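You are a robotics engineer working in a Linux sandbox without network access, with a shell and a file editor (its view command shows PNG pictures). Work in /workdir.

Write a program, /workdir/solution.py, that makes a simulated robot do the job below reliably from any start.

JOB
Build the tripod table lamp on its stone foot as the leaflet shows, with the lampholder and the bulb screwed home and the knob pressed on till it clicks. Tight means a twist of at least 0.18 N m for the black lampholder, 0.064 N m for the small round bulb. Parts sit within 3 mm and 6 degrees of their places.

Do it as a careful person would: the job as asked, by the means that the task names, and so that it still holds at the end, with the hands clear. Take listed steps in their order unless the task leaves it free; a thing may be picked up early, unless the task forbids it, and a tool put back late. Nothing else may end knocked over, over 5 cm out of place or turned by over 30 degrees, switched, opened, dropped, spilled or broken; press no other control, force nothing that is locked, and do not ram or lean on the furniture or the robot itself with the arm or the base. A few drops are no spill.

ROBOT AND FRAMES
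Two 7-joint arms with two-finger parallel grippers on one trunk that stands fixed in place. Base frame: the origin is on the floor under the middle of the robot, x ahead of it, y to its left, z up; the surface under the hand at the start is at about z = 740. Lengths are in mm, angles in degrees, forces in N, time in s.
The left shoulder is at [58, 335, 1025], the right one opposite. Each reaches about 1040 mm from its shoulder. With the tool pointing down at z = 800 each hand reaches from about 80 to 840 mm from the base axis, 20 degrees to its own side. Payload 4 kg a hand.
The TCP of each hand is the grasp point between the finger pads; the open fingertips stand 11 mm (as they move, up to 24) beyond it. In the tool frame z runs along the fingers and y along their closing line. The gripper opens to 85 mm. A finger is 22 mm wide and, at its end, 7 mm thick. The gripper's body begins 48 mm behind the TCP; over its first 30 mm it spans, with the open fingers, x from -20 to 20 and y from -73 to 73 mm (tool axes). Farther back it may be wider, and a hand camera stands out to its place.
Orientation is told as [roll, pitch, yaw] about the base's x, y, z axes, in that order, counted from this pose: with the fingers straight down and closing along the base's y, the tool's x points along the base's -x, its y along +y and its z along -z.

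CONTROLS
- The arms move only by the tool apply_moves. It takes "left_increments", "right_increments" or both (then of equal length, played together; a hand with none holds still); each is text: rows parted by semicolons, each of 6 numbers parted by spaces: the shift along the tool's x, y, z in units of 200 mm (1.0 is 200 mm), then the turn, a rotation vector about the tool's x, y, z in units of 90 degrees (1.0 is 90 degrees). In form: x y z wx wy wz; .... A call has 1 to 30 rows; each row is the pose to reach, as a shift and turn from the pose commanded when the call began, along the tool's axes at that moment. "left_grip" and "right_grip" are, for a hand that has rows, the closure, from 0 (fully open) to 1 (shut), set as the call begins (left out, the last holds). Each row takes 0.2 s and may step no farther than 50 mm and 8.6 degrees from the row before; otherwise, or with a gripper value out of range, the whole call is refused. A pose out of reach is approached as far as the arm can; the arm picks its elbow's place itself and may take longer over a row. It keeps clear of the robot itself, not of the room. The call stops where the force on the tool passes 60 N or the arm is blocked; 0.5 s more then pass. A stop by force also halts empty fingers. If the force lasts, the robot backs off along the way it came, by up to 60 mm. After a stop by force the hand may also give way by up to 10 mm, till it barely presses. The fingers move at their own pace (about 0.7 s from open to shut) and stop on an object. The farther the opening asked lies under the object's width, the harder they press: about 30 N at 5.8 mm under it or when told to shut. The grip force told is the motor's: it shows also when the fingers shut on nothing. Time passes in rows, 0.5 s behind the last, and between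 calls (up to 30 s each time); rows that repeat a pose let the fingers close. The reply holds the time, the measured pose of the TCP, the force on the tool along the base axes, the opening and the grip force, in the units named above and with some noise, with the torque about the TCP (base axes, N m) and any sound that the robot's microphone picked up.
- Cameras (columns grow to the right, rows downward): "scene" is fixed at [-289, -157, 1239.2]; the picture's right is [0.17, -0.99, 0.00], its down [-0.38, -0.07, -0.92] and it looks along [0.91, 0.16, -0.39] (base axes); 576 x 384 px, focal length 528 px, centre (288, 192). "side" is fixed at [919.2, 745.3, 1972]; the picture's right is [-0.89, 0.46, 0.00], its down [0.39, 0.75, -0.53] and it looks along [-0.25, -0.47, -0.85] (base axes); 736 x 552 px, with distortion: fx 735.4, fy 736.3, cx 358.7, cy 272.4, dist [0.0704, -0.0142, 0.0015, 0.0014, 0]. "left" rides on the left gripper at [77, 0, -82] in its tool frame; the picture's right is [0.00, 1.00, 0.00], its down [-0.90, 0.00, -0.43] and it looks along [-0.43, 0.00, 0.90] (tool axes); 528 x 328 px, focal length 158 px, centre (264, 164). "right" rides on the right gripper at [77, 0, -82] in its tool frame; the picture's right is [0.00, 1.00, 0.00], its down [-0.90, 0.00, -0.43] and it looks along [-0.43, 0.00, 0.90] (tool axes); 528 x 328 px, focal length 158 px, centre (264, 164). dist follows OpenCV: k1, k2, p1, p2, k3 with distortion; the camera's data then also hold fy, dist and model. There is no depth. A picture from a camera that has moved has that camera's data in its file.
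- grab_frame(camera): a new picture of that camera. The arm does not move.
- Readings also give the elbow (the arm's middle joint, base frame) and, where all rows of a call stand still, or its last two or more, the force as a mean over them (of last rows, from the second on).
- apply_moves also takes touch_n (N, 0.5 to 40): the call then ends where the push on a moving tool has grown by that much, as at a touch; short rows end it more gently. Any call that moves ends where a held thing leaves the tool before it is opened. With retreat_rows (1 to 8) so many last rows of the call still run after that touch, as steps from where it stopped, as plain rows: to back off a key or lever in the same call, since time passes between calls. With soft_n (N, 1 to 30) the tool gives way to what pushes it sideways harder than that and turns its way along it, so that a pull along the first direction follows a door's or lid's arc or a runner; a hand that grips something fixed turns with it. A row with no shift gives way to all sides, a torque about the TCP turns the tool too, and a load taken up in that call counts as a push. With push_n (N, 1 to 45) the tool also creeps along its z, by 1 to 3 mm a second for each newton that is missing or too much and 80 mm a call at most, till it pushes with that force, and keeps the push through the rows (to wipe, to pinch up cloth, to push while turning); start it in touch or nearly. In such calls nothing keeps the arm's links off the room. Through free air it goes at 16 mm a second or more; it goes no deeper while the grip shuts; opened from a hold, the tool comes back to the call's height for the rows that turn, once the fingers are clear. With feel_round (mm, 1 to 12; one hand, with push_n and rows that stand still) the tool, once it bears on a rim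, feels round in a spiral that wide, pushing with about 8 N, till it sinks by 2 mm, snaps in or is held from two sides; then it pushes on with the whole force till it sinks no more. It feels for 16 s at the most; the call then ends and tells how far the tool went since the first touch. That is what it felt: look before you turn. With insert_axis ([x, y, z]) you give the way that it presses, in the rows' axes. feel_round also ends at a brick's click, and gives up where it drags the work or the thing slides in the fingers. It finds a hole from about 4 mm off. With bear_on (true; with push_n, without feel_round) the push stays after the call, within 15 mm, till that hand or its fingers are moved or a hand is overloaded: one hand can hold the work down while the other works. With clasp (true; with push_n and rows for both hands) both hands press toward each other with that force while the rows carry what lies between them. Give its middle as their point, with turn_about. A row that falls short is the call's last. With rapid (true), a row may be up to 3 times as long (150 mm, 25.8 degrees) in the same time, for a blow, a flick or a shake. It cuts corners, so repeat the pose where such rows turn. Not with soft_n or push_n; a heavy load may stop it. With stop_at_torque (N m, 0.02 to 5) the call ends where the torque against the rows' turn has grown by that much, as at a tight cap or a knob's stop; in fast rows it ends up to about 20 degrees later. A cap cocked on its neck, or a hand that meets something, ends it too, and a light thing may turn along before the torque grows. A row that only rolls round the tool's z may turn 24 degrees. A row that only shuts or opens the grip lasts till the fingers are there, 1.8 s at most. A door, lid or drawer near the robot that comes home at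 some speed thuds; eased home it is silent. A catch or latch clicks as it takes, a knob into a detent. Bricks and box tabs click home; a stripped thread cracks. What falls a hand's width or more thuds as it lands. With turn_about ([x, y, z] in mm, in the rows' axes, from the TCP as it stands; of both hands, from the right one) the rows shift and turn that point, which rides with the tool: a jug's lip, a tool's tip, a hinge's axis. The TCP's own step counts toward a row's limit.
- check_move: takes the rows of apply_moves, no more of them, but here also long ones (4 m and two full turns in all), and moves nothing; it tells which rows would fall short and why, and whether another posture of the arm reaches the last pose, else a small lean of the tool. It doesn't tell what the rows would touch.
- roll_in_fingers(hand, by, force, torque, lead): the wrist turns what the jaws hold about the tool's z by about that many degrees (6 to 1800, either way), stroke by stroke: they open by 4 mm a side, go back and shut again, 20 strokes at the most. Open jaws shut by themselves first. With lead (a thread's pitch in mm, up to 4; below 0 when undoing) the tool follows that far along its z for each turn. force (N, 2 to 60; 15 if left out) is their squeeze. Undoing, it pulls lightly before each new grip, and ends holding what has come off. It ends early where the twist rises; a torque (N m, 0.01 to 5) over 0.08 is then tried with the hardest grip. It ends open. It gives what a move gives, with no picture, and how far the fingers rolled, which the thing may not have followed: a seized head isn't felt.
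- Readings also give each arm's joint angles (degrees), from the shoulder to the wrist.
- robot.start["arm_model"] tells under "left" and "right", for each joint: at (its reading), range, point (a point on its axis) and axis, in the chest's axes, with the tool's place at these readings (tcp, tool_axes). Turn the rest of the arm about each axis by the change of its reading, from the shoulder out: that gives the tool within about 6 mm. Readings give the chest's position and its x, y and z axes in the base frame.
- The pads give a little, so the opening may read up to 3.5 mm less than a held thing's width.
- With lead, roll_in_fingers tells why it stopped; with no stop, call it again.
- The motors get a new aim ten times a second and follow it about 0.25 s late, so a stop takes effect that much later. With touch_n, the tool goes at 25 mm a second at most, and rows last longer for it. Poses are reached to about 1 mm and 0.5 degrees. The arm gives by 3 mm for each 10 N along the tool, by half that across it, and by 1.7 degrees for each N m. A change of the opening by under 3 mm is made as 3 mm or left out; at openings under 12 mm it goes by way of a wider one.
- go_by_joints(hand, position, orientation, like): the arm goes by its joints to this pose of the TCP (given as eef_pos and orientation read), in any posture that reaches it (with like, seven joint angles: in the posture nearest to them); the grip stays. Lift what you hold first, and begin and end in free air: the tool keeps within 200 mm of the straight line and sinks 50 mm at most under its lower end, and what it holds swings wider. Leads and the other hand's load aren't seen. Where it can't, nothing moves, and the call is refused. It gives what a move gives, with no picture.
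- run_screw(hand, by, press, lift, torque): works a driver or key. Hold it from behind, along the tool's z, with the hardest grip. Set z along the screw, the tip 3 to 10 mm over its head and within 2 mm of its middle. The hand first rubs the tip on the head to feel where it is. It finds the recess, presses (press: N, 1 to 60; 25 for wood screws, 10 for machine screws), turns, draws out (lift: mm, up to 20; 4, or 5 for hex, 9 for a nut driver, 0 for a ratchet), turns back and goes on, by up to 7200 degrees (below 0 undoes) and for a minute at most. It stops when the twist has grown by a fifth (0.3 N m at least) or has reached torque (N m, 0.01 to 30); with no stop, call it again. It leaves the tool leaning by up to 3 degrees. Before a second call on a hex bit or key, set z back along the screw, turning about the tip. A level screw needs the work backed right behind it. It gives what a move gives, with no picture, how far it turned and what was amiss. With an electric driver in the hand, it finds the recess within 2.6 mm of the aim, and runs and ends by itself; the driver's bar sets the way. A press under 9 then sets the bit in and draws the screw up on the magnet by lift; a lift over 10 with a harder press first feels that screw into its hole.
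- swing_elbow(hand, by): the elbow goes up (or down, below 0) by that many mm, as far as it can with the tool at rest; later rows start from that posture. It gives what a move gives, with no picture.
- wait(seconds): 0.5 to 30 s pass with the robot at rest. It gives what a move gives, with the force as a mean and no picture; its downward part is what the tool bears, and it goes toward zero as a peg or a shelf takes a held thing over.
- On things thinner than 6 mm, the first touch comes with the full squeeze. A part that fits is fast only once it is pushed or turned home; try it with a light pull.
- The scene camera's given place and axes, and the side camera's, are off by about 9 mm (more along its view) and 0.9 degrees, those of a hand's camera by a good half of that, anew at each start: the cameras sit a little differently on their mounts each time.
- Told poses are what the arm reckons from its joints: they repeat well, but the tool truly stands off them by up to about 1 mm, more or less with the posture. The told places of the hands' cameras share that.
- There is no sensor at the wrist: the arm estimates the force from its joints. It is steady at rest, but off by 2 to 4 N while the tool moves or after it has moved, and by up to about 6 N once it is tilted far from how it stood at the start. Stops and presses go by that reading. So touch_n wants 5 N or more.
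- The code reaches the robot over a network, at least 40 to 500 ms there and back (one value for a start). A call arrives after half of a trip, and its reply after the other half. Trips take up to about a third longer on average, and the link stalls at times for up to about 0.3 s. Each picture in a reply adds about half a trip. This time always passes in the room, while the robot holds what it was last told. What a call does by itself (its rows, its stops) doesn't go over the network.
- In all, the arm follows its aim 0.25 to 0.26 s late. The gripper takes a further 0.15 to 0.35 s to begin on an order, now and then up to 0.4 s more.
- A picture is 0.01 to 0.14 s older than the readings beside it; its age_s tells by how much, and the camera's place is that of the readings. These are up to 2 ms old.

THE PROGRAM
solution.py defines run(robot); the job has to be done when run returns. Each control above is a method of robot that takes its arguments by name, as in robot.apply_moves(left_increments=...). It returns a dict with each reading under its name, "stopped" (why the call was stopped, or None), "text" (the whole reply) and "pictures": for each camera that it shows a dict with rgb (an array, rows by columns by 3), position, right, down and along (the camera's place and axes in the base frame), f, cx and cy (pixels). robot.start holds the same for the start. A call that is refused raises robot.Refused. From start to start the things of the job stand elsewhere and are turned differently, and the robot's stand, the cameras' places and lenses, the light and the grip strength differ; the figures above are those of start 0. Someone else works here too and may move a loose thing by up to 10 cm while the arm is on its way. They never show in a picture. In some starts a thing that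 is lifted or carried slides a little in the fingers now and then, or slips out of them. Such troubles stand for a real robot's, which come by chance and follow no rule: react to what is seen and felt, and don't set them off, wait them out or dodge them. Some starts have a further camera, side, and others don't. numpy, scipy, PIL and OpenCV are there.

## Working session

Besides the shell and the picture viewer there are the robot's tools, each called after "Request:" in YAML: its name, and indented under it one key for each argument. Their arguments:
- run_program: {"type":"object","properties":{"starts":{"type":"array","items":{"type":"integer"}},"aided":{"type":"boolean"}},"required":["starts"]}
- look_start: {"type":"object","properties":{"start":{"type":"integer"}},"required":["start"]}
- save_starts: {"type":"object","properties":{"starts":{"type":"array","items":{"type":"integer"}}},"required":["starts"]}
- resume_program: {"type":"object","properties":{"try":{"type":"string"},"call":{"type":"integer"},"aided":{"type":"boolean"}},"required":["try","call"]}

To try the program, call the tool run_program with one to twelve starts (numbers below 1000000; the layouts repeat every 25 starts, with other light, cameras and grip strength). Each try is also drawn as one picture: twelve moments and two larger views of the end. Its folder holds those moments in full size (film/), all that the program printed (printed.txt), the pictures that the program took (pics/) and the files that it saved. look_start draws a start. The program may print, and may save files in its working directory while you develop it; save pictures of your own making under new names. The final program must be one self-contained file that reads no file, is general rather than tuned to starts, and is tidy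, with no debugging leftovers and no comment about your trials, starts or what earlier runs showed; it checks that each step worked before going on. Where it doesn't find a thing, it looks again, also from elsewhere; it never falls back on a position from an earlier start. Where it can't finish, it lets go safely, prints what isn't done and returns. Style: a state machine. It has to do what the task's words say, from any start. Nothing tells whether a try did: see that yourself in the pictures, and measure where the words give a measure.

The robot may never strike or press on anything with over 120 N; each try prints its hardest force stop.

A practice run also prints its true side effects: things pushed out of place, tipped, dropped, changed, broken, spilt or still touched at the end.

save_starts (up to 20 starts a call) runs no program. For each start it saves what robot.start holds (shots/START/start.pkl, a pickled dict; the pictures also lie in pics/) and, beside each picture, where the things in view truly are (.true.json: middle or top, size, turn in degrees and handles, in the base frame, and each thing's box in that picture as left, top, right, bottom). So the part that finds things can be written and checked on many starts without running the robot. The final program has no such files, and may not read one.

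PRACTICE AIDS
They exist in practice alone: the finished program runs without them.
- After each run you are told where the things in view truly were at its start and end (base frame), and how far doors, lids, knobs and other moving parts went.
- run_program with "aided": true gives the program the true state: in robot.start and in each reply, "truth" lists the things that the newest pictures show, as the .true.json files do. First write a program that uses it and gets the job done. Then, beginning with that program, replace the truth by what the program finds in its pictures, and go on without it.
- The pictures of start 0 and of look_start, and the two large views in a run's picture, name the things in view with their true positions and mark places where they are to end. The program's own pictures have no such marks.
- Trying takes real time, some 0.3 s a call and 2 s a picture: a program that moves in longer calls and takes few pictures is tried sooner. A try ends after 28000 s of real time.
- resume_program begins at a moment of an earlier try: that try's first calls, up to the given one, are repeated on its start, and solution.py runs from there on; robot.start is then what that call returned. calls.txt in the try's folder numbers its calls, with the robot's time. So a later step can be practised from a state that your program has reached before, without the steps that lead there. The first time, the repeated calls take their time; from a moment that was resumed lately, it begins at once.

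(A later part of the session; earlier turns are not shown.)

```bash
cd /workdir; cat src/a_base.py src/b_shapes.py
```

```text
"""Builds the tripod table lamp with two arms and their hand cameras.

Lengths are in mm, angles in degrees, forces in N; places are in the base frame.
A tool pose is (position, azimuth, tilt) with a level closing line: the azimuth is
that of the camera's side of the hand, and a tilt above 0 leans the fingers that way.
"""
import collections
import copy
import itertools
import re

import cv2
import numpy as np
from scipy.spatial import ConvexHull, cKDTree
from scipy.spatial.transform import Rotation

UP = np.array([0.0, 0.0, 1.0])
EYE = np.eye(3)
TABLE_Z = 740.0


class Trouble(Exception):
    """A step could not be done as planned."""


class Hopeless(Trouble):
    """A step could not be done, and trying it often will not help."""


class Misfit(Trouble):
    """What is held does not sit in the fingers as it was thought to."""


def wrap(angle):
    return (angle + 180.0) % 360.0 - 180.0


def heading(angle):
    a = np.radians(angle)
    return np.array([np.cos(a), np.sin(a), 0.0])


def bearing(vector):
    return float(np.degrees(np.arctan2(vector[1], vector[0])))


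def norm(vector):
    return float(np.linalg.norm(vector))


def unit(vector):
    return vector / (np.linalg.norm(vector, axis=-1, keepdims=True) + 1e-12)


def turn(rotvec):
    return cv2.Rodrigues(np.radians(np.asarray(rotvec, float)))[0]


def turn_of(matrix):
    return Rotation.from_matrix(matrix).as_rotvec(degrees=True)


def tool_axes(azimuth, tilt):
    c, s = np.cos(np.radians(tilt)), np.sin(np.radians(tilt))
    x, z = heading(azimuth) * c + UP * s, heading(azimuth) * s - UP * c
    return np.column_stack([x, np.cross(z, x), z])


class Frame:
    """A rigid placement: origin p and axes R."""

    def __init__(self, p=(0, 0, 0), R=EYE):
        self.p, self.R = np.array(p, float), np.array(R, float)

    def out(self, points):
        return np.asarray(points, float) @ self.R.T + self.p

    def into(self, points):
        return (np.asarray(points, float) - self.p) @ self.R

    def __mul__(self, other):
        return Frame(self.out(other.p), self.R @ other.R)

    def inverse(self):
        return Frame(-self.p @ self.R, self.R.T)

    def shifted(self, shift):
        return Frame(self.p + shift, self.R)

    @property
    def yaw(self):
        return bearing(self.R[:, 0])

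    @property
    def lean(self):
        return float(np.degrees(np.arccos(np.clip(self.R[2, 2], -1, 1))))


def standing(x, y, z, yaw=0.0):
    return Frame((x, y, z), turn((0, 0, yaw)))


def spun(frame, angle):
    return frame * standing(0, 0, 0, angle)


class Pose(Frame):
    """A tool pose with a level closing line."""

    def __init__(self, p, azimuth, tilt):
        super().__init__(p, tool_axes(azimuth, tilt))
        self.azimuth, self.tilt = float(azimuth), float(tilt)

    def shifted(self, shift):
        return Pose(self.p + shift, self.azimuth, self.tilt)

    def at_height(self, z):
        return Pose((self.p[0], self.p[1], z), self.azimuth, self.tilt)

    def toward(self, other, share):
        return Pose(self.p + (other.p - self.p) * share, self.azimuth + (other.azimuth - self.azimuth) * share,
                    self.tilt + (other.tilt - self.tilt) * share)


# ---------------------------------------------------------------- shapes

ANY = np.zeros(3)
BRIGHT = unit(np.array([1.0, 1.0, 1.0]))
DARK = -BRIGHT
YELLOW = unit(np.array([0.6, 0.2, -0.8]))


def circle(radius, z, count, centre=(0.0, 0.0)):
    a = (np.arange(count) + 0.5) * 2 * np.pi / count
    return np.column_stack([centre[0] + radius * np.cos(a), centre[1] + radius * np.sin(a), np.full(count, float(z))])


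def grid(xs, ys, zs):
    return np.array(list(itertools.product(xs, ys, zs)), float)


def between(a, b, count, margin=0.12):
    a, b = np.asarray(a, float), np.asarray(b, float)
    return a + (b - a) * np.linspace(margin, 1 - margin, count)[:, None]


class Solid:
    """A convex body, for hiding and clearance tests."""

    def __init__(self, corners):
        hull = ConvexHull(corners)
        self.corners = hull.points[hull.vertices]
        self.triangles = hull.points[hull.simplices]
        self.planes = np.unique(np.round(hull.equations, 4), axis=0)
        self.middle = self.corners.mean(axis=0)
        self.extent = np.linalg.norm(self.corners - self.middle, axis=1).max()

    def moved(self, frame):
        solid = copy.copy(self)
        solid.corners, solid.triangles, solid.middle = frame.out(self.corners), frame.out(self.triangles), frame.out(self.middle)
        normals = self.planes[:, :3] @ frame.R.T
        solid.planes = np.column_stack([normals, self.planes[:, 3] - normals @ frame.p])
        return solid

    def distance(self, points):
        return (points @ self.planes[:, :3].T + self.planes[:, 3]).max(axis=-1)

    def hides(self, points, eye, margin):
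        start = points @ self.planes[:, :3].T + self.planes[:, 3] - margin
        rate = (eye - points) @ self.planes[:, :3].T
        cross = -start / np.where(np.abs(rate) < 1e-9, 1e-9, rate)
        return np.where(rate < 0, cross, 0).max(axis=1).clip(0) < np.where(rate >= 0, cross, 1).min(axis=1).clip(None, 1)

    def skin(self, spacing):
        points = []
        for a, b, c in self.triangles:
            n = int(np.ceil(max(norm(b - a), norm(c - a), norm(c - b)) / spacing))
            i, j = np.mgrid[:n + 1, :n + 1].reshape(2, -1) / n
            points.append((a + i[:, None] * (b - a) + j[:, None] * (c - a))[i + j < 1.001])
        points = np.vstack([self.corners] + points)
        return points[np.unique(np.round(points / (spacing * 0.7)), axis=0, return_index=True)[1]]


def drum(radius, low, high, centre=(0.0, 0.0)):
    return Solid(np.vstack([circle(radius, low, 16, centre), circle(radius, high, 16, centre)]))


def slab(outline, half_width):
    """An (x, z) outline drawn out to both sides in y."""
    return Solid([(x, y, z) for x, z in outline for y in (-half_width, half_width)])


class Shape:
    """What a thing looks like: its edges, patches of colour and solids, about the middle of its underside.

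    An edge is a function of the eye's place that gives points, their tangents, the way out of the
    thing, and the step in colour from outside to inside where that is known.
    """

    def __init__(self, radius, height):
        self.radius, self.height = radius, height
        self.edges, self.patches, self.solids = [], [], []
        self.cloud = np.zeros((0, 3))

    @property
    def middle(self):
        return (self.cloud.min(axis=0) + self.cloud.max(axis=0)) / 2

    @property
    def flip(self):
        """The turn that swaps its ends."""
        return Frame(self.middle * (2, 0, 2), turn((0, 180, 0)))

    def laid(self, axes):
        """Its frame, so turned, about the point of the table under its middle."""
        frame = Frame(-axes @ self.middle, axes)
        return frame.shifted(-UP * frame.out(self.cloud)[:, 2].min())

    def solid(self, solid, spacing=5.0):
        self.solids.append(solid)
        self.cloud = np.vstack([self.cloud, solid.skin(spacing)])
        return self

    def patch(self, colour, points, weight=1.0):
        """Points that have this colour, or with a weight below 0 that have not."""
        self.patches.append((colour, np.asarray(points, float), weight))
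        return self

    def rim(self, radius, z, step=ANY, faces=1, hole=False, centre=(0.0, 0.0), weight=1.0):
        points = circle(radius, z, int(np.clip(radius * 1.6, 12, 56)), centre)
        radial = unit(points - (*centre, z))

        def edge(eye):
            facing, toward = (eye[2] - z) * faces > 0, np.sum(unit(eye - points) * radial, axis=1)
            seen = np.full(len(points), facing) if hole else (toward < 0.04) | (toward > 0.25) if facing else toward > 0.04
            return points[seen], np.cross(UP, radial[seen]), radial[seen], step
        self.edges.append((edge, weight))
        return self

    def bore(self, radius, low, high):
        """The lower end of a bore, as far as it shows through the upper."""
        points = circle(radius, low, 40)
        radial = unit(points - UP * low)

        def edge(eye):
            through = points + (eye - points) * (high - low) / max(eye[2] - low, 1)
            seen = (np.hypot(through[:, 0], through[:, 1]) < radius - 1) & (eye[2] > high)
            return points[seen], np.cross(UP, radial[seen]), radial[seen], ANY
        self.edges.append((edge, 1.0))
        return self

    def wall(self, radius, low, high, step=ANY, centre=(0.0, 0.0), weight=1.0):
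        heights = between([0, 0, low], [0, 0, high], int(np.clip((high - low) / 4, 3, 14)))

        def edge(eye):
            to_eye = eye[:2] - centre
            steep = norm(to_eye) < max(1.5 * radius, 0.15 * abs(eye[2] - high))
            half = np.degrees(np.arccos(min(1.0, radius / (norm(to_eye) + 1e-9))))
            out = np.repeat([heading(bearing(to_eye) + s * half) for s in (-1, 1)], len(heights), axis=0)
            points = np.tile(heights, (2, 1)) + out * radius + (*centre, 0)
            seen = np.full(len(out), not steep)
            return points[seen], np.tile(UP, (seen.sum(), 1)), out[seen], step
        self.edges.append((edge, weight))
        return self

    def ball(self, radius, z, step=ANY, squash=1.0, within=(-1e3, 1e3), weight=1.0):
        scale = np.array([1, 1, squash])

        def edge(eye):
            to_eye = (eye - UP * z) / scale
            along, share = unit(to_eye), min(0.9, radius / norm(to_eye))
            a = unit(np.cross(along, (0.6, 0.8, 0.001)))
            out = circle(1, 0, 32) @ np.array([a, np.cross(along, a), along])
            points = (out * np.sqrt(1 - share ** 2) + along * share) * radius * scale + UP * z
            seen = (points[:, 2] > within[0]) & (points[:, 2] < within[1])
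            return points[seen], unit(np.cross(along, out) * scale)[seen], out[seen], step
        self.edges.append((edge, weight))
        return self

    def line(self, a, b, faces, step=ANY, count=None, outline=False, weight=1.0):
        """A straight edge between two faces, given by their normals; with outline, only as part of the outline."""
        a, b, faces = np.array(a, float), np.array(b, float), np.array(faces, float)
        points = between(a, b, count or int(np.clip(norm(b - a) / 5, 2, 12)), max(0.1, min(0.3, 3 / norm(b - a))))

        def edge(eye):
            facing = unit(eye - points.mean(axis=0)) @ faces.T
            seen = facing.max() > 0.05 and not (outline and facing.min() > 0.0)
            n = len(points) * bool(seen)
            return points[:n], np.tile(unit(b - a), (n, 1)), np.tile(unit(faces.sum(axis=0)), (n, 1)), step
        self.edges.append((edge, weight))
        return self

    def oblong(self, frame, half_x, half_y, step=ANY, count=None, weight=1.0):
        corners = frame.out([(half_x, half_y, 0), (-half_x, half_y, 0), (-half_x, -half_y, 0), (half_x, -half_y, 0)])
        for a, b in zip(corners, np.roll(corners, -1, axis=0)):
            out = unit((a + b) / 2 - frame.p)
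            self.line(a, b, [out + 0.01 * UP, 0.02 * out + 0.1 * UP], step, count, weight=weight)
        return self

    def include(self, other, frame, colours=1.0):
        """Takes in another shape that stands at this frame."""
        def moved(edge):
            def moved_edge(eye):
                points, tangents, outward, step = edge(frame.into(eye))
                return frame.out(points), tangents @ frame.R.T, outward @ frame.R.T, step
            return moved_edge
        self.edges = self.edges + [(moved(edge), weight) for edge, weight in other.edges]
        self.patches += [(colour, frame.out(points), weight * colours) for colour, points, weight in other.patches if colours]
        self.solids += [solid.moved(frame) for solid in other.solids]
        return self

    def outline(self, eye):
        found = [(*edge(eye), weight) for edge, weight in self.edges]
        found = [(p, t, o, np.tile(s, (len(p), 1)), np.full(len(p), w)) for p, t, o, s, w in found]
        return [np.concatenate(column) for column in zip(*found)]


FOOT_TOP, ROD_TOP, ROD_RADIUS = 22.0, 170.0, 4.0
SOCKET_OUT, SOCKET_DEPTH, SOCKET_ANGLES = 51.0, 14.0, (60.0, 180.0, 300.0)
SHAFT_OUT, SHAFT_TOP = 46.0, 34.0
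BOARD_TOP, RACK_TOP = 18.0, 22.0
LEG_HALF = 5.0
LEG_OUTLINE = np.array([(6, 0), (6, 18), (-35, 99), (-35, 114), (-47, 114), (-47, 98), (-6, 17), (-6, 0)], float)
LEG_CORNERS = np.insert(LEG_OUTLINE, 1, 0, axis=1)
LEG_SIDES = np.roll(LEG_CORNERS, -1, axis=0) - LEG_CORNERS
LEG_NORMALS = unit(np.cross((0, 1, 0), LEG_SIDES))
RING_RADIUS = 31.0
RACK_SLOTS = {"leg %d" % (i + 1): Frame((20.8, y, 7.8), turn((0, -2.87, 0))) for i, y in enumerate((-42, 0, 42))}
BOARD_SLOTS = {"bulb": Frame((60, 32, 6)), "holder": Frame((0, 32, BOARD_TOP)), "cover": Frame((-60, 32, BOARD_TOP)),
               "knob": Frame((60, -32, BOARD_TOP)), "sleeve": Frame((0, -32, BOARD_TOP)), "bead": Frame((-60, -32, BOARD_TOP))}
TRAYS = {"rack": RACK_SLOTS, "board": BOARD_SLOTS}


def foot_shape():
    s = Shape(70, ROD_TOP).rim(69.5, FOOT_TOP - 2, weight=0.25).rim(69.8, 1.8, faces=-1, weight=0.25).wall(3.66, 30, 150, YELLOW)
    s.wall(3.9, 157, 168)
    for angle in SOCKET_ANGLES:
        s.oblong(standing(*heading(angle)[:2] * SOCKET_OUT, FOOT_TOP, angle), 6.1, 5.1, DARK, 3, 2.0)
    s.patch("stone", np.vstack([circle(63, FOOT_TOP, 16), circle(32, FOOT_TOP, 8)]))
    s.patch("stone", circle(82, 8, 16), -1)
    return s.solid(drum(70, 0, FOOT_TOP), 8).solid(drum(ROD_RADIUS, FOOT_TOP, ROD_TOP), 4)


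def leg_shape():
    s = Shape(6, 114)
    for k in range(1, 6):
        a, side, normal = LEG_CORNERS[k], LEG_SIDES[k], LEG_NORMALS[k]
        for y in (np.array([0, -1.0, 0]), np.array([0, 1.0, 0])):
            s.line(a + y * LEG_HALF, a + side + y * LEG_HALF, [normal, y], count=3 if k == 3 else None, outline=k != 3)
        if k in (3, 4):
            s.line(a - (0, LEG_HALF, 0), a + (0, LEG_HALF, 0), LEG_NORMALS[[k - 1, k]], count=4, weight=0.5)
    s.patch("oak", between((0, 0, 18), (-41, 0, 98), 8))
    s.patch("oak", np.vstack([between((0, y, 18), (-41, y, 98), 4) for y in (-21, 21)]), -0.5)
    for piece in ((0, 1, 6, 7), (1, 2, 5, 6), (2, 3, 4, 5)):
        s.solid(slab(LEG_OUTLINE[list(piece)], LEG_HALF), 4)
    return s


def tray_shape(half_x, half_y, top):
    s = Shape(np.hypot(half_x, half_y), top).oblong(standing(0, 0, top), half_x, half_y)
    for weight, out in ((1, -8), (-1, 12)):
        x, y = half_x + out, half_y + out
        s.patch("wood", np.vstack([grid(np.linspace(-x, x, 5), (-y, y), [top]), grid((-x, x), (-y / 2, 0, y / 2), [top])]), weight)
    return s.solid(Solid(grid((-half_x, half_x), (-half_y, half_y), (0, top))), 8)


def round_shape(radius, height, colour, step=ANY):
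    s = Shape(radius, height).rim(radius, height, step).rim(radius, 0.5, faces=-1).wall(radius, 0, height)
    s.patch(colour, circle(radius + 7, height / 2, 12), -0.7)
    return s.solid(drum(radius, 0, height), 4 if radius < 25 else 6)


def shade_shape():
    s = Shape(75, 95).rim(74.6, 94.2, weight=0.4).rim(RING_RADIUS, 93, BRIGHT, hole=True).rim(19.8, 93, DARK, hole=True)
    s.patch("white", circle(25.5, 93, 12), 0.5).patch("navy", circle(71, 85, 20)).patch("navy", circle(105, 45, 20), -0.5)
    s.patch("white", circle(48, 93, 12), -0.3)
    for angle in SOCKET_ANGLES:
        for side in (-1, 1):
            ends = standing(0, 0, 0, angle).out([(x, 1.5 * side, 91.5) for x in (33, 73)])
            s.line(*ends, [heading(angle + 90 * side) + UP, heading(angle + 90 * side) - 0.5 * UP], BRIGHT, weight=0.5)
    for angle in range(0, 360, 20):
        s.solid(Solid([heading(angle + a) * r + UP * z for a in (0, 20) for r in (73, 75.5) for z in (0, 95)]), 8)
    return s.solid(drum(RING_RADIUS, 82, 93), 8)


def leaflet_shape():
    """The leaflet stands on its lower edge, along y, and leans back toward -x."""
    def face(along, up):
        return np.array([(-u * 0.5, a, u * 0.866) for a in along for u in up])
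    s = Shape(230, 265)
    s.patch("white", np.vstack([face(np.linspace(-200, 200, 11), [9]), face((-200, 200), (50, 100, 150, 200, 250))]))
    s.patch("white", np.vstack([grid([14], np.linspace(-200, 200, 11), [0]), face((-226, 226), (15, 50, 100))]), -1)
    s.line((0, -210, 0), (0, 210, 0), [(1, 0, 0.5), (1, 0, -0.5)], BRIGHT)
    for y in (-1, 1):
        s.line((0, 210 * y, 0), (-152, 210 * y, 264), [(0.87, 0, 0.5), (-0.87, y, -0.5)], BRIGHT)
    return s.solid(slab([(0, 0), (-153, 265), (-193, 0)], 210), 12)


def make_shapes():
    shapes = {"foot": foot_shape(), "leg": leg_shape(), "shade": shade_shape(), "leaflet": leaflet_shape(),
              "board": tray_shape(90, 62.5, BOARD_TOP), "rack": tray_shape(42.5, 62.5, RACK_TOP)}
    shapes["collar"] = round_shape(20.2, 15.8, "brass").rim(4.6, 15.2, DARK, hole=True, weight=3).patch("brass", circle(13, 16, 12))
    shapes["collar"].patch("brass", circle(0.5, 16, 2), -0.2)
    shapes["cup"] = round_shape(30.9, 12.1, "brass").rim(4.8, 1.8, -YELLOW, hole=True, weight=4).patch("brass", circle(26, 11, 16))
    shapes["cup"].patch("brass", circle(13, 3, 6), 0.3)
    shapes["tube"] = Shape(28, 92).rim(28, 91.7, BRIGHT).rim(25, 91.7, DARK, hole=True).wall(28, 5, 92).rim(28, 0, faces=-1)
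    shapes["tube"].bore(25, 0, 92)
    shapes["tube"].patch("white", circle(26.3, 92, 20)).patch("white", circle(16, 92, 8), -0.4)
    shapes["tube"].patch("opal", circle(12, 50, 8), 0.5).patch("opal", circle(70, 45, 12), -0.5).solid(drum(28, 0, 92), 6)
    shapes["knob"] = round_shape(10.9, 14.2, "black", DARK).patch("black", circle(5, 16, 6))
    shapes["holder"] = round_shape(12.7, 34, "black").patch("black", np.vstack([circle(10, 34, 8), circle(4, 15, 4)]))
    shapes["sleeve"] = round_shape(7.2, 15.7, "brass").rim(4.5, 16, DARK, hole=True).patch("brass", circle(6, 15, 8))
    shapes["cover"] = round_shape(16.5, 32, "cream", BRIGHT).rim(13.7, 32, DARK, hole=True).patch("cream", circle(15, 32, 12))
    shapes["bead"] = Shape(13, 16).ball(12.9, 8.4, ANY, 0.75, (0, 16)).rim(4.5, 16, DARK, hole=True)
    shapes["bead"].patch("walnut", circle(9, 14, 10)).patch("walnut", circle(19, 8, 12), -0.7).solid(drum(13, 0, 16), 4)
    shapes["bulb"] = Shape(20, 67).ball(20, 47, BRIGHT, 1.0, (36, 70)).patch("white", circle(11, 50, 10))
    shapes["bulb"].patch("white", circle(31, 47, 12), -0.7).solid(drum(7, 0, 28), 4)
    shapes["bulb"].solid(Solid(np.vstack([circle(r, z, 14) for r, z in ((8, 22), (18, 38), (20, 47), (17, 58), (7, 66))])), 4)
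    shapes["shaft"] = Shape(3, 12).rim(3, SHAFT_TOP, centre=(SHAFT_OUT, 0)).wall(3, FOOT_TOP, SHAFT_TOP, centre=(SHAFT_OUT, 0))
    return shapes


def whole_shapes():
    """The shapes with those edges too that show only while a part is off its place."""
    more = {name: Shape(0, 0).bore(*bore) for name, bore in
            (("cover", (13.7, 0, 32)), ("bead", (4.5, 0, 16)), ("sleeve", (4.5, 0, 16)), ("shade", (73.5, 0, 95)))}
    more["bulb"], more["leg"] = Shape(0, 0).rim(6.6, 1.5, faces=-1).wall(6.8, 1, 16), Shape(0, 0)
    for name, radius in (("bead", 4.5), ("sleeve", 4.5), ("cover", 13.7), ("tube", 25)):
        more.setdefault(name, Shape(0, 0)).rim(radius, 0, DARK, faces=-1, hole=True)
    for k in (0, 1, 5, 7):
        corner, across = LEG_CORNERS[k], (0, LEG_HALF, 0)
        more["leg"].line(corner - across, corner + across, LEG_NORMALS[[k - 1, k]], ANY if k == 5 else YELLOW, 5, outline=True)
    for k, y in itertools.product((0, 6, 7), np.array([(0, -1.0, 0), (0, 1.0, 0)])):
        corner = LEG_CORNERS[k] + y * LEG_HALF
        more["leg"].line(corner, corner + LEG_SIDES[k], [LEG_NORMALS[k], y], count=4, outline=True)
    return {name: copy.copy(shape).include(more.get(name, Shape(0, 0)), Frame()) for name, shape in SHAPES.items()}


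def resting(kind, colour, rotvec):
    """How a part looks that rests in this turn, about the point of the table under its middle; and its own frame in that."""
    whole = WHOLE[kind]
    frame = whole.laid(turn(rotvec))
    cloud = frame.out(whole.cloud)
    shape = Shape(whole.radius, cloud[:, 2].max()).include(whole, frame, 0)
    if kind == "leg":
        core = frame.out(between((0, 0, 18), (-41, 0, 98), 10, 0))
    elif any(rotvec) or kind == "bulb":
        core = shape.solids[-1].middle + (shape.solids[-1].corners - shape.solids[-1].middle) / 2
    else:
        core = next(points for _, points, weight in whole.patches if weight > 0)
    around = grid(np.arange(-90, 91, 3), np.arange(-90, 91, 3), [shape.height / 2])
    around = around[np.abs(cKDTree(cloud[:, :2]).query(around[:, :2])[0] - 9) < 1.5]
    around, outline = around[::len(around) // 17], shape.outline(UP * 900)[0]
    shape.patch(colour, core).patch("edge", outline[::len(outline) // 24 + 1])
    return shape.patch(colour, around, -0.6).patch("edge", around, -0.3), frame


SHAPES = make_shapes()
WHOLE = whole_shapes()
LYING = (0, 90, 0)
# Each part upright, and then in the ways that it can lie on a level top.
RESTS = {kind: [resting(kind, colour, rotvec) for rotvec in ((0, 0, 0), *turns)] for kind, colour, *turns in (
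    ("knob", "black", LYING), ("collar", "brass", LYING), ("bead", "walnut", LYING), ("sleeve", "brass", LYING),
    ("cup", "brass", LYING), ("holder", "black", LYING), ("cover", "cream", LYING), ("tube", "opal", LYING),
    ("shade", "white"), ("bulb", "opal", (0, 74, 0)), ("leg", "tan", (90, 0, 0), (-90, 0, 0), (0, -67, 0)))}
EITHER_WAY_UP = ("bead", "sleeve", "cover", "tube")


# ---------------------------------------------------------------- the hand

PAD_HALF, PAD_LENGTH, PAD_THICK = 11.0, 37.5, 7.0
CAMERA_MOUNT = Frame((77, 0, -81.5), np.array([[0, 1, 0], [-0.9026, 0, -0.4305], [-0.4305, 0, 0.9026]]).T)
HAND_BODY = [Solid(grid((-20, 20), (-40, 40), (-80, -50))), drum(42, -140, -78), drum(52, -360, -140),
             Solid(grid((48, 108), (-25, 25), (-122, -70))), Solid(grid((-60, 95), (-48, 48), (-200, -120)))]
BODY_CORNERS = np.vstack([solid.corners for solid in HAND_BODY])
HANDS = {}


def finger_tip(opening):
    """How far the fingertips stand beyond the TCP."""
    return 10.8 + 0.94 * (np.sqrt(57.1 ** 2 - (opening / 2 - 4.9) ** 2) - 43.0)


def finger_solids(opening):
    key = int(round(opening))
    if key not in HANDS:
        y, tip, shut = key / 2, finger_tip(key), 1 - key / 85
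        pieces = [(PAD_HALF, [(y, tip), (y + PAD_THICK, tip), (y + PAD_THICK, tip - 40), (y, tip - 40)]),
                  (8.5, [(y + 6, tip - 4), (y + 13, tip - 9), (y + 16, tip - 40), (y + 6, tip - 40)]),
                  (14.0, [(y + 1.5, tip - 38), (y + 15, tip - 36), (y + 32, tip - 46), (y + 32, tip - 58), (y + 1.5, tip - 52)]),
                  (19.5, [(y + 1.5, tip - 52), (y + 30, tip - 52), (70 - 7 * shut, -88 + 26 * shut), (40, -95), (7, -78)])]
        HANDS[key] = [Solid([(x, side * a, b) for a, b in outline for x in (-half, half)])
                      for half, outline in pieces for side in (-1, 1)]
    return HANDS[key]


def pads_shape(opening):
    """The edges of the finger pads that stand out against the table."""
    s, tip = Shape(0, 0), finger_tip(opening)
    for side in (-1, 1):
        inner = side * opening / 2
        s.line((PAD_HALF, inner, tip), (-PAD_HALF, inner, tip), [(0, -side, 0), (0, 0, 1)], DARK, 6)
        s.line((-PAD_HALF, inner, tip), (-PAD_HALF, inner, tip - PAD_LENGTH), [(0, -side, 0), (-1, 0, 0)], DARK, 8)
    return s


def hand_solids(opening):
    return finger_solids(opening) + HAND_BODY


def hand_skin(opening):
    key = ("skin", int(round(opening / 5)) * 5)
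    if key not in HANDS:
        HANDS[key] = np.vstack([s.skin(8) for s in finger_solids(key[1])] + [s.skin(18) for s in HAND_BODY])
    return HANDS[key]
```

```bash
cd /workdir; cat src/c_vision.py
```

```text
# ---------------------------------------------------------------- seeing

def band(values, low, high, soft):
    return np.clip(np.minimum(values - low, high - values) / soft + 0.5, 0, 1)


# Each colour is a range of lightness, redness and yellowness: logarithms, counted from the table's wood.
COLOURS = {
    "table": ((-0.55, 0.4), (-0.04, 0.04), (-0.08, 0.12)),
    "stone": ((-0.5, 0.3), (-0.14, -0.02), (-0.27, -0.09)),
    "wood": ((-0.85, -0.24), (0.005, 0.11), (-0.07, 0.11)),
    "oak": ((-0.9, 0.25), (0.04, 0.2), (0.09, 0.42)),
    "tan": ((-0.6, 0.4), (0.035, 0.2), (0.02, 0.42)),
    "brass": ((-1.2, 1.0), (-0.1, 0.3), (0.24, 2.0)),
    "navy": ((-3.0, -0.35), (-0.4, 0.0), (-2.0, -0.21)),
    "white": ((-0.08, 1.0), (-0.13, 0.02), (-0.3, -0.07)),
    "opal": ((-1.0, 1.0), (-0.13, 0.0), (-0.28, -0.07)),
    "black": ((-4.0, -0.35), (-0.2, 0.01), (-0.4, -0.08)),
    "cream": ((-0.22, 0.6), (-0.08, 0.04), (-0.13, 0.1)),
    "walnut": ((-1.3, -0.1), (0.11, 0.5), (0.03, 0.33)),
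}


class Thing:
    """A thing of the job and where it was last seen."""

    def __init__(self, name, frame, shape=None, members=()):
        self.name, self.frame, self.members = name, frame, {name, *members}
        self.kind = name.split()[0]
        self.shape = shape or SHAPES[self.kind]

    def at(self, frame):
        return Thing(self.name, frame, self.shape, self.members)

    @property
    def cloud(self):
        return self.frame.out(self.shape.cloud)


class Mount:
    """How a hand's camera truly sits on its tool, and how far its focal length is off."""

    def __init__(self):
        self.offset = np.zeros(7)
        self.known = self.fitted = False

    @property
    def frame(self):
        return CAMERA_MOUNT * Frame(self.offset[:3], turn(self.offset[3:6]))


# Points on a thing's edges: their normals in the picture, how far along these an edge was found, and how strong it is.
Edges = collections.namedtuple("Edges", "points normals shift strength weight step")


class View:
    """A picture of a hand's camera, with the tool's pose and what it held at that time."""

    def __init__(self, picture, mount, tool, opening, load=None):
        self.mount, self.tool, self.opening, self.loads = mount, tool, opening, [load] if load else []
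        self.focal, self.centre = picture["f"], np.array([picture["cx"], picture["cy"]]) - 0.5
        self.image = cv2.GaussianBlur(np.asarray(picture["rgb"], np.float32), (0, 0), 0.6)
        self.size = np.array(self.image.shape[1::-1])
        self.maps = {}
        self.tones = self.relative_tones()

    def relative_tones(self):
        logs = np.log(self.image + 4)
        tones = np.dstack([logs.mean(axis=2), logs[..., 0] - logs[..., 1], logs[..., :2].mean(axis=2) - logs[..., 2]])
        upper = tones[:self.size[1] * 3 // 5].reshape(-1, 3)
        lit = upper[upper[:, 0] > np.percentile(upper[:, 0], 35)]
        wooden = lit[lit[:, 2] > np.percentile(lit[:, 2], 90) - 0.12]
        return tones - np.median(wooden, axis=0) + (0.05, 0, 0)

    @property
    def camera(self):
        return self.tool * self.mount.frame

    def project(self, points):
        """Pixels and depths of points in the base frame."""
        local = self.camera.into(points)
        depth = local[..., 2]
        return local[..., :2] / np.maximum(depth, 3)[..., None] * (self.focal + self.mount.offset[6]) + self.centre, depth

    def inside(self, pixels, depth, border=3):
        return np.all((pixels > border) & (pixels < self.size - 1 - border), axis=-1) & (depth > 25)

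    def rgb_at(self, pixels):
        return cv2.remap(self.image, pixels.astype(np.float32), None, cv2.INTER_CUBIC, borderMode=cv2.BORDER_REPLICATE)

    def colour(self, name):
        """How much of this colour there is at each pixel; an edge counts as a colour too."""
        if name == "edge" and name not in self.maps:
            steps = np.sqrt(sum(np.sum(slope ** 2, axis=2) for slope in np.gradient(self.image, axis=(0, 1))))
            self.maps[name] = cv2.GaussianBlur(np.clip((steps - 4) / 8, 0, 1), (0, 0), 0.8)
        if name not in self.maps:
            light, red, yellow = np.moveaxis(self.tones, -1, 0)
            glare = 0.7 * np.clip(light - 0.05, 0, 0.5) * (name == "brass")
            self.maps[name] = np.prod([band(tone, *limits, soft) for tone, limits, soft in
                                       zip((light, red, yellow + glare), COLOURS[name], (0.2, 0.04, 0.06))], axis=0)
        return self.maps[name]

    def clear(self):
        """Where the picture is not covered by the hand or its load."""
        if "clear" not in self.maps:
            mask = np.ones(self.image.shape[:2], np.uint8)
            bodies = [self.tool.out(solid.corners) for solid in finger_solids(self.opening) + HAND_BODY[:1]]
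            for corners in bodies + [load.frame.out(solid.corners) for load in self.loads for solid in load.shape.solids]:
                pixels = self.project(corners)[0].clip(-3000, 3000)
                cv2.fillConvexPoly(mask, cv2.convexHull(pixels.astype(np.int32)), 0)
            self.maps["clear"] = cv2.erode(mask, np.ones((3, 3), np.uint8), iterations=2 if self.mount.known else 7)
        return self.maps["clear"]

    def blank(self, thing):
        """Takes no more notice of the colours where this thing is, but for a top that a part could lie on."""
        for solid in thing.shape.solids[thing.name in ("foot", *TRAYS):]:
            pixels, depth = self.project(thing.frame.out(solid.skin(25)))
            if np.any(depth > 25):
                hull = cv2.convexHull(np.round(pixels[depth > 25]).astype(np.int32))
                cv2.fillConvexPoly(self.clear(), hull, 0)
                cv2.polylines(self.clear(), [hull], True, 0, 2)

    def sample(self, name, points):
        """The share of a colour at these points, and whether they are in view."""
        pixels, depth = self.project(points)
        u, v = np.moveaxis(np.round(pixels.clip(0, self.size - 1)).astype(int), -1, 0)
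        return self.colour(name)[v, u], self.inside(pixels, depth) & (self.clear()[v, u] > 0)

    def hidden(self, points, others):
        eye = self.camera.p
        hidden = np.zeros(len(points), bool)
        for solid in finger_solids(self.opening) + HAND_BODY[:1]:
            hidden |= solid.hides(self.tool.into(points), self.tool.into(eye), 1.5 if self.mount.known else 5)
        for other in others:
            local, local_eye = other.frame.into(points), other.frame.into(eye)
            rays = unit(local - local_eye)
            for solid in other.shape.solids:
                near = np.linalg.norm(np.cross(rays, solid.middle - local_eye), axis=1) < solid.extent + 2
                if near.any():
                    hidden[near] |= solid.hides(local[near], local_eye, 1.0) & (solid.distance(local[near]) > 1.2)
        return hidden

    def edges(self, thing, reach, others=()):
        """Looks for a thing's edges near where they should be."""
        frame = thing.frame
        points, tangents, outward, steps, weights = thing.shape.outline(frame.into(self.camera.p))
        points, tangents, outward = frame.out(points), tangents @ frame.R.T, outward @ frame.R.T
        pixels, depth = self.project(points)
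        along = self.project(points + tangents * 0.5)[0] - pixels
        keep = self.inside(pixels, depth) & (np.linalg.norm(along, axis=1) > 0.1 * self.focal / np.maximum(depth, 1))
        if thing.name != "pads":
            keep &= ~self.hidden(points, [thing] + [other for other in [*others, *self.loads] if other.name not in thing.members])
        if not keep.any():
            return Edges(points[keep], pixels[keep], depth[keep], depth[keep], weights[keep], steps[keep])
        points, pixels, along, outward, steps = points[keep], pixels[keep], unit(along[keep]), outward[keep], steps[keep]
        normals = along[:, ::-1] * (1, -1)
        normals *= np.where(np.sum((self.project(points + outward * 0.5)[0] - pixels) * normals, axis=1) < 0, -1, 1)[:, None]
        offsets = np.arange(-reach - 1, reach + 1.01, 0.25)
        profile = 0
        for slide in (-0.7, 0, 0.7):
            profile = profile + self.rgb_at(pixels[:, None] + normals[:, None] * offsets[:, None] + along[:, None] * slide) / 3
        change, offsets = profile[:, :-4] - profile[:, 4:], offsets[2:-2]
        size = np.linalg.norm(change, axis=2)
        agree = np.einsum("nkc,nc->nk", change, steps) / (size + 1e-6)
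        size = size * np.where(steps.any(axis=1)[:, None], np.clip(0.3 + 2 * agree, 0.15, 1), 1)
        peaks = (size[:, 1:-1] >= size[:, 2:]) & (size[:, 1:-1] > size[:, :-2])
        merit = peaks * size[:, 1:-1] ** 0.7 * np.exp(-0.5 * (offsets[1:-1] / reach) ** 2)
        rows, best = np.arange(len(points)), merit.argmax(axis=1) + 1
        before, peak, after = size[rows, best - 1], size[rows, best], size[rows, best + 1]
        shift = offsets[best] + 0.125 * (before - after) / np.minimum(before - 2 * peak + after, -1e-6)
        found = merit.max(axis=1) > 0
        return Edges(points, normals, np.where(found, shift, 0), np.where(found, peak, 0), weights[keep], steps)

    def pulls(self, points, normals):
        """How far each edge moves along its normal in the picture for a shift of its point, and for the focal length."""
        camera = self.camera
        local = camera.into(points)
        across = np.sum(local[:, :2] * normals, axis=1) / local[:, 2]
        return (np.column_stack([normals, -across]) * (self.focal / local[:, 2:])) @ camera.R.T, across


ON_TABLE = (30, 30, 0, 0, 0, 30)
MOUNT_SPREAD = np.array([3.5, 3.5, 7, 0.5, 0.5, 0.5, 0.8])
EDGE_NOISE = 0.45


def fit(views, freedom, reaches, others=(), axes=EYE, mounts=(), pivot=None):
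    """Moves things until their edges lie on those in the pictures.

    freedom maps each thing to the spread of its shift along, and turn about, the given axes.
    The mounts that are named are adjusted too, and then the finger pads count as well.
    """
    things, mounts = list(freedom), list(mounts)
    spread = np.concatenate([np.array(freedom[t], float) for t in things] + [MOUNT_SPREAD for _ in mounts]
                            + [np.full(3, 0.35 if mounts else 0.0) for _ in views])
    state = np.zeros(len(spread))
    first_mount, first_view = 6 * len(things), 6 * len(things) + 7 * len(mounts)
    for k, mount in enumerate(mounts):
        state[first_mount + 7 * k:first_mount + 7 * k + 7] = mount.offset
    centres = [t.frame.p.copy() if pivot is None else t.frame.out(pivot) for t in things]
    free = spread > 0
    for reach in reaches:
        blocks, misses, weights = [], [], []
        for v, view in enumerate(views):
            pads = [Thing("pads", view.tool, pads_shape(view.opening))] if view.mount in mounts and view.opening > 40 else []
            for k, thing in enumerate(things + pads):
                points, normals, shift, strength, trust, _ = view.edges(thing, reach, others)
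                pull, across = view.pulls(points, normals)
                block = np.zeros((len(points), len(spread)))
                if k < len(things):
                    block[:, 6 * k:6 * k + 6] = np.hstack([pull @ axes, np.radians(np.cross(points - centres[k], pull)) @ axes])
                    block[:, first_view + 3 * v:first_view + 3 * v + 3] = -pull
                    shift = shift + pull @ state[first_view + 3 * v:first_view + 3 * v + 3]
                if view.mount in mounts:
                    camera, m = view.camera, first_mount + 7 * mounts.index(view.mount)
                    swing = np.radians(np.cross(points - camera.p, pull))
                    block[:, m:m + 7] = np.column_stack([-pull @ camera.R, -swing @ camera.R, across])
                blocks.append(block)
                misses.append(shift)
                weights.append(trust * np.clip((strength - 2) / 14, 0, 1) / EDGE_NOISE ** 2)
        if not blocks:
            return
        block, miss, weight = np.vstack(blocks)[:, free], np.concatenate(misses), np.concatenate(weights)
        move, prior = np.zeros(free.sum()), 1 / spread[free] ** 2
        for _ in range(6):
            robust = weight / (1 + ((miss - block @ move) / max(0.35, reach / 4)) ** 2)
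            move = np.linalg.solve(block.T @ (block * robust[:, None]) + np.diag(prior), block.T @ (robust * miss) - prior * state[free])
        step = np.zeros(len(spread))
        step[free] = move
        state += step
        for k, thing in enumerate(things):
            shift, spin = axes @ step[6 * k:6 * k + 3], turn(axes @ step[6 * k + 3:6 * k + 6])
            thing.frame = Frame(centres[k] + shift + spin @ (thing.frame.p - centres[k]), spin @ thing.frame.R)
            centres[k] = centres[k] + shift
        for k, mount in enumerate(mounts):
            mount.offset = state[first_mount + 7 * k:first_mount + 7 * k + 7].copy()


def seat_camera(views):
    """A first fit of one camera's mount: to the fingers, which alone stay the same in all its pictures."""
    view = copy.copy(views[0])
    view.image = np.percentile([v.image for v in views], 60, axis=0).astype(np.float32)
    tries = []
    for along in (0, -9, 9):
        view.mount.offset = np.r_[0, 0, along, np.zeros(4)]
        fit([view], {}, (12, 8, 5, 3, 2), mounts=[view.mount])
        tries.append((support([view], Thing("pads", view.tool, pads_shape(view.opening)))[0], view.mount.offset))
    view.mount.offset = max(tries, key=lambda entry: entry[0])[1]
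    view.mount.known = True


def support(views, thing, others=(), slack=1.0):
    """The share of a thing's edges that the pictures show where they should be, and how many were in view."""
    hits = []
    for view in views:
        edges = view.edges(thing, slack + 0.5, others)
        hits.append((np.abs(edges.shift) < slack) * np.clip((edges.strength - 4) / 5, 0, 1))
    hits = np.concatenate(hits)
    return (float(hits.mean()) if len(hits) else 0.0), len(hits)


SLIDES = grid(np.arange(-6, 6.1, 0.5), np.arange(-8, 12.1), np.arange(-10, 10.1))
NO_SLIDES = grid(*[np.linspace(-0.4, 0.4, 5)] * 3)
SLIDE_SPREAD = np.array([2.5, 4.0, 4.0])


def swung(points, angles):
    """The points turned about y by each of these angles."""
    c, s, (x, y, z) = np.cos(np.radians(angles)), np.sin(np.radians(angles)), np.moveaxis(points, -1, 0)
    return np.stack(np.broadcast_arrays(x * c + z * s, y, z * c - x * s), axis=-1)


class Imprint:
    """The edges of a held part just as the hand's own camera first saw them, to tell later how it has slid.

    A slide is a shift along the tool's x and z, and a turn about its closing line.
    """

    def __init__(self, view, load):
        self.shape = WHOLE[load.kind]
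        edges = view.edges(Thing(load.name, load.frame, self.shape), 2.0)
        pull, sure = view.pulls(edges.points, edges.normals)[0], np.clip((edges.strength - 4) / 6, 0, 1)
        self.points = load.frame.into(edges.points + pull * (sure * edges.shift / np.sum(pull ** 2, axis=1))[:, None])
        self.normals, self.yellow = edges.normals, edges.step @ YELLOW > 0.9
        self.weights = np.where(self.yellow, 4.0, 0.4 + 0.6 * sure)

    def scores(self, view, hold, slides, touch):
        shifts, angles = np.insert(slides[:, None, :2], 1, 0, axis=2), slides[:, 2:]
        pixels = view.project(view.tool.out(swung(hold.out(self.points), angles) + shifts))[0]
        rgb = np.array([view.rgb_at(pixels + self.normals * k) for k in (-1.5, -0.5, 0.5, 1.5)])
        inner, edge, outer = np.linalg.norm(np.diff(rgb, axis=0), axis=-1)
        centred = np.exp(-0.8 * ((outer - inner) / (edge + 3)) ** 2) * np.clip(2 * edge / (inner + outer + 1e-3), 0, 1) ** 2
        evidence = centred * edge / (edge + 8)
        eyes = hold.into(swung(view.mount.frame.p - shifts, -angles))[:, 0]
        for k in np.flatnonzero(self.yellow):
            yellowness = np.log((rgb[::3, :, k, :2].mean(axis=-1) + 15) / (rgb[::3, :, k, 2] + 15))
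            evidence[:, k] *= np.clip((yellowness[0] - yellowness[1] - 0.02) / 0.06, 0, 1)
            evidence[:, k] *= ~self.shape.solids[-1].hides(eyes, self.points[k], 1.0)
        scores = 40 * evidence @ self.weights / self.weights.sum() - 0.5 * np.sum((slides / SLIDE_SPREAD) ** 2, axis=1)
        if touch:
            misses = touch[0].out(swung(hold.p, angles) + shifts)[:, 0, 2] - touch[1]
            scores -= np.minimum(0.5 * (misses / 1.2) ** 2, 4.5)
        return scores

    def slide(self, view, hold, touch=None):
        """The likeliest slide from this hold, and by how much it beats none. A touch is a tool pose and the part's height in it."""
        best = np.zeros(3)
        for steps in (SLIDES, *(grid(*[np.linspace(-size, size, 9)] * 3) for size in (1.1, 0.4))):
            scores = self.scores(view, hold, best + steps, touch)
            best = best + steps[scores.argmax()]
        return Frame((best[0], 0, best[1]), turn((0, best[2], 0))), scores.max() - self.scores(view, hold, NO_SLIDES, touch).max()


def slide_from_aside(view, tool, opening, load):
    """How a load has slid in another hand's fingers, by a picture from its side: (the share of its edges seen, the slide)."""
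    hand = Thing("hand", tool, Shape(0, 0))
    hand.shape.solids = hand_solids(opening + 4)
    hold, found = tool.inverse() * load.frame, []
    for z, angle in itertools.product((-3, 3, 9), range(-15, 16, 3)):
        thing = Thing(load.name, tool * Frame(UP * z, turn((0, angle, 0))) * hold, WHOLE[load.kind])
        fit([view], {thing: (4, 0, 4, 0, 4, 0)}, (3, 2, 1.5), [hand], tool.R, pivot=hold.inverse().p)
        slide = tool.inverse() * thing.frame * hold.inverse()
        found.append((support([view], thing, [hand], 0.7)[0], slide))
    return max(found, key=lambda entry: entry[0] - 0.003 * norm(entry[1].p))


def likeness(views, shape, places, axes=EYE, patches=None):
    """How well the colours in the pictures agree with the shape standing at each of these places."""
    score, scale = np.zeros(len(places)), 0.0
    for colour, points, weight in patches or shape.patches:
        at = places[:, None] + points @ axes.T
        total, count = np.zeros(len(places)), np.zeros(len(places))
        for view in views:
            share, seen = view.sample(colour, at)
            trust = seen * np.minimum(1.0, 400 / np.linalg.norm(places - view.camera.p, axis=1))[:, None] ** 3
            total += (share * trust).sum(axis=1)
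            count += trust.sum(axis=1)
        score += weight * total / (count + 0.12 * len(points))
        scale += max(weight, 0)
    return score / scale


def scan(views, shape, places, turns, count=3):
    """The likeliest frames of a shape among these places and turns, by colour."""
    rough_patches = [(colour, points[::max(1, len(points) // 4)], weight) for colour, points, weight in shape.patches[:2]]
    found = []
    for axes in turns:
        rough = likeness(views, shape, places, axes, rough_patches)
        likely = places[np.argsort(-rough)[:300 + 3000 // len(turns)]]
        scores = likeness(views, shape, likely, axes)
        found += [(scores[i], likely[i], axes) for i in np.argsort(-scores)[:200]]
    best = []
    for _, place, axes in sorted(found, key=lambda entry: -entry[0]):
        if all(norm(place - other.p) > 0.5 * max(shape.radius, 15) for other in best):
            best.append(Frame(place, axes))
            if len(best) == count:
                break
    return best


def yaws(angles):
    return [turn((0, 0, angle)) for angle in angles]


def lightness(views, points):
    """The mean lightness that the pictures show at these points."""
    total, count = 0.0, 1e-6
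    for view in views:
        pixels, depth = view.project(points)
        u, v = np.moveaxis(np.round(pixels.clip(0, view.size - 1)).astype(int), -1, 0)
        trust = view.inside(pixels, depth) * view.clear()[v, u] / np.maximum(depth, 100) ** 2 * 1e5
        total, count = total + view.tones[v, u, 0] * trust, count + trust
    return total / count


# The three marks that tell how a round thing is turned: their radii, their height, and whether they are light or dark.
MARKS = {"foot": ((48, 51, 54), FOOT_TOP, -1), "shade": (range(38, 70, 5), 91.5, 1)}


def turn_by_marks(views, thing, radii, z, sign):
    """Turns a thing so that its three marks lie where the pictures are lightest (sign 1) or darkest (sign -1)."""
    angles = np.arange(-60, 60, 1.5)
    marks = np.array([[heading(angle + mark) * r + UP * z for mark in SOCKET_ANGLES for r in radii] for angle in angles])
    thing.frame = spun(thing.frame, angles[np.argmax(sign * lightness(views, thing.frame.out(marks)).mean(axis=1))])


def turn_by_shaft(views, foot):
    """Turns the foot by thirds till its shaft is where the pictures show one; tells whether that was plain to see."""
    frames = [spun(foot.frame, angle) for angle in (0, 120, 240)]
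    strengths = [np.concatenate([view.edges(Thing("shaft", frame), 1.5, [foot]).strength for view in views]) for frame in frames]
    marks = np.array([np.median(strength) if len(strength) else 0.0 for strength in strengths])
    foot.frame = frames[marks.argmax()]
    log("shaft", marks)  #dbg
    return marks.max() > 1.8 * np.median(marks) + 1


def area(centre, half, spacing, z):
    steps = np.arange(-(half // spacing), half // spacing + 1) * spacing
    x, y = np.meshgrid(centre[0] + steps, centre[1] + steps)
    return np.column_stack([x.ravel(), y.ravel(), np.full(x.size, float(z))])
```

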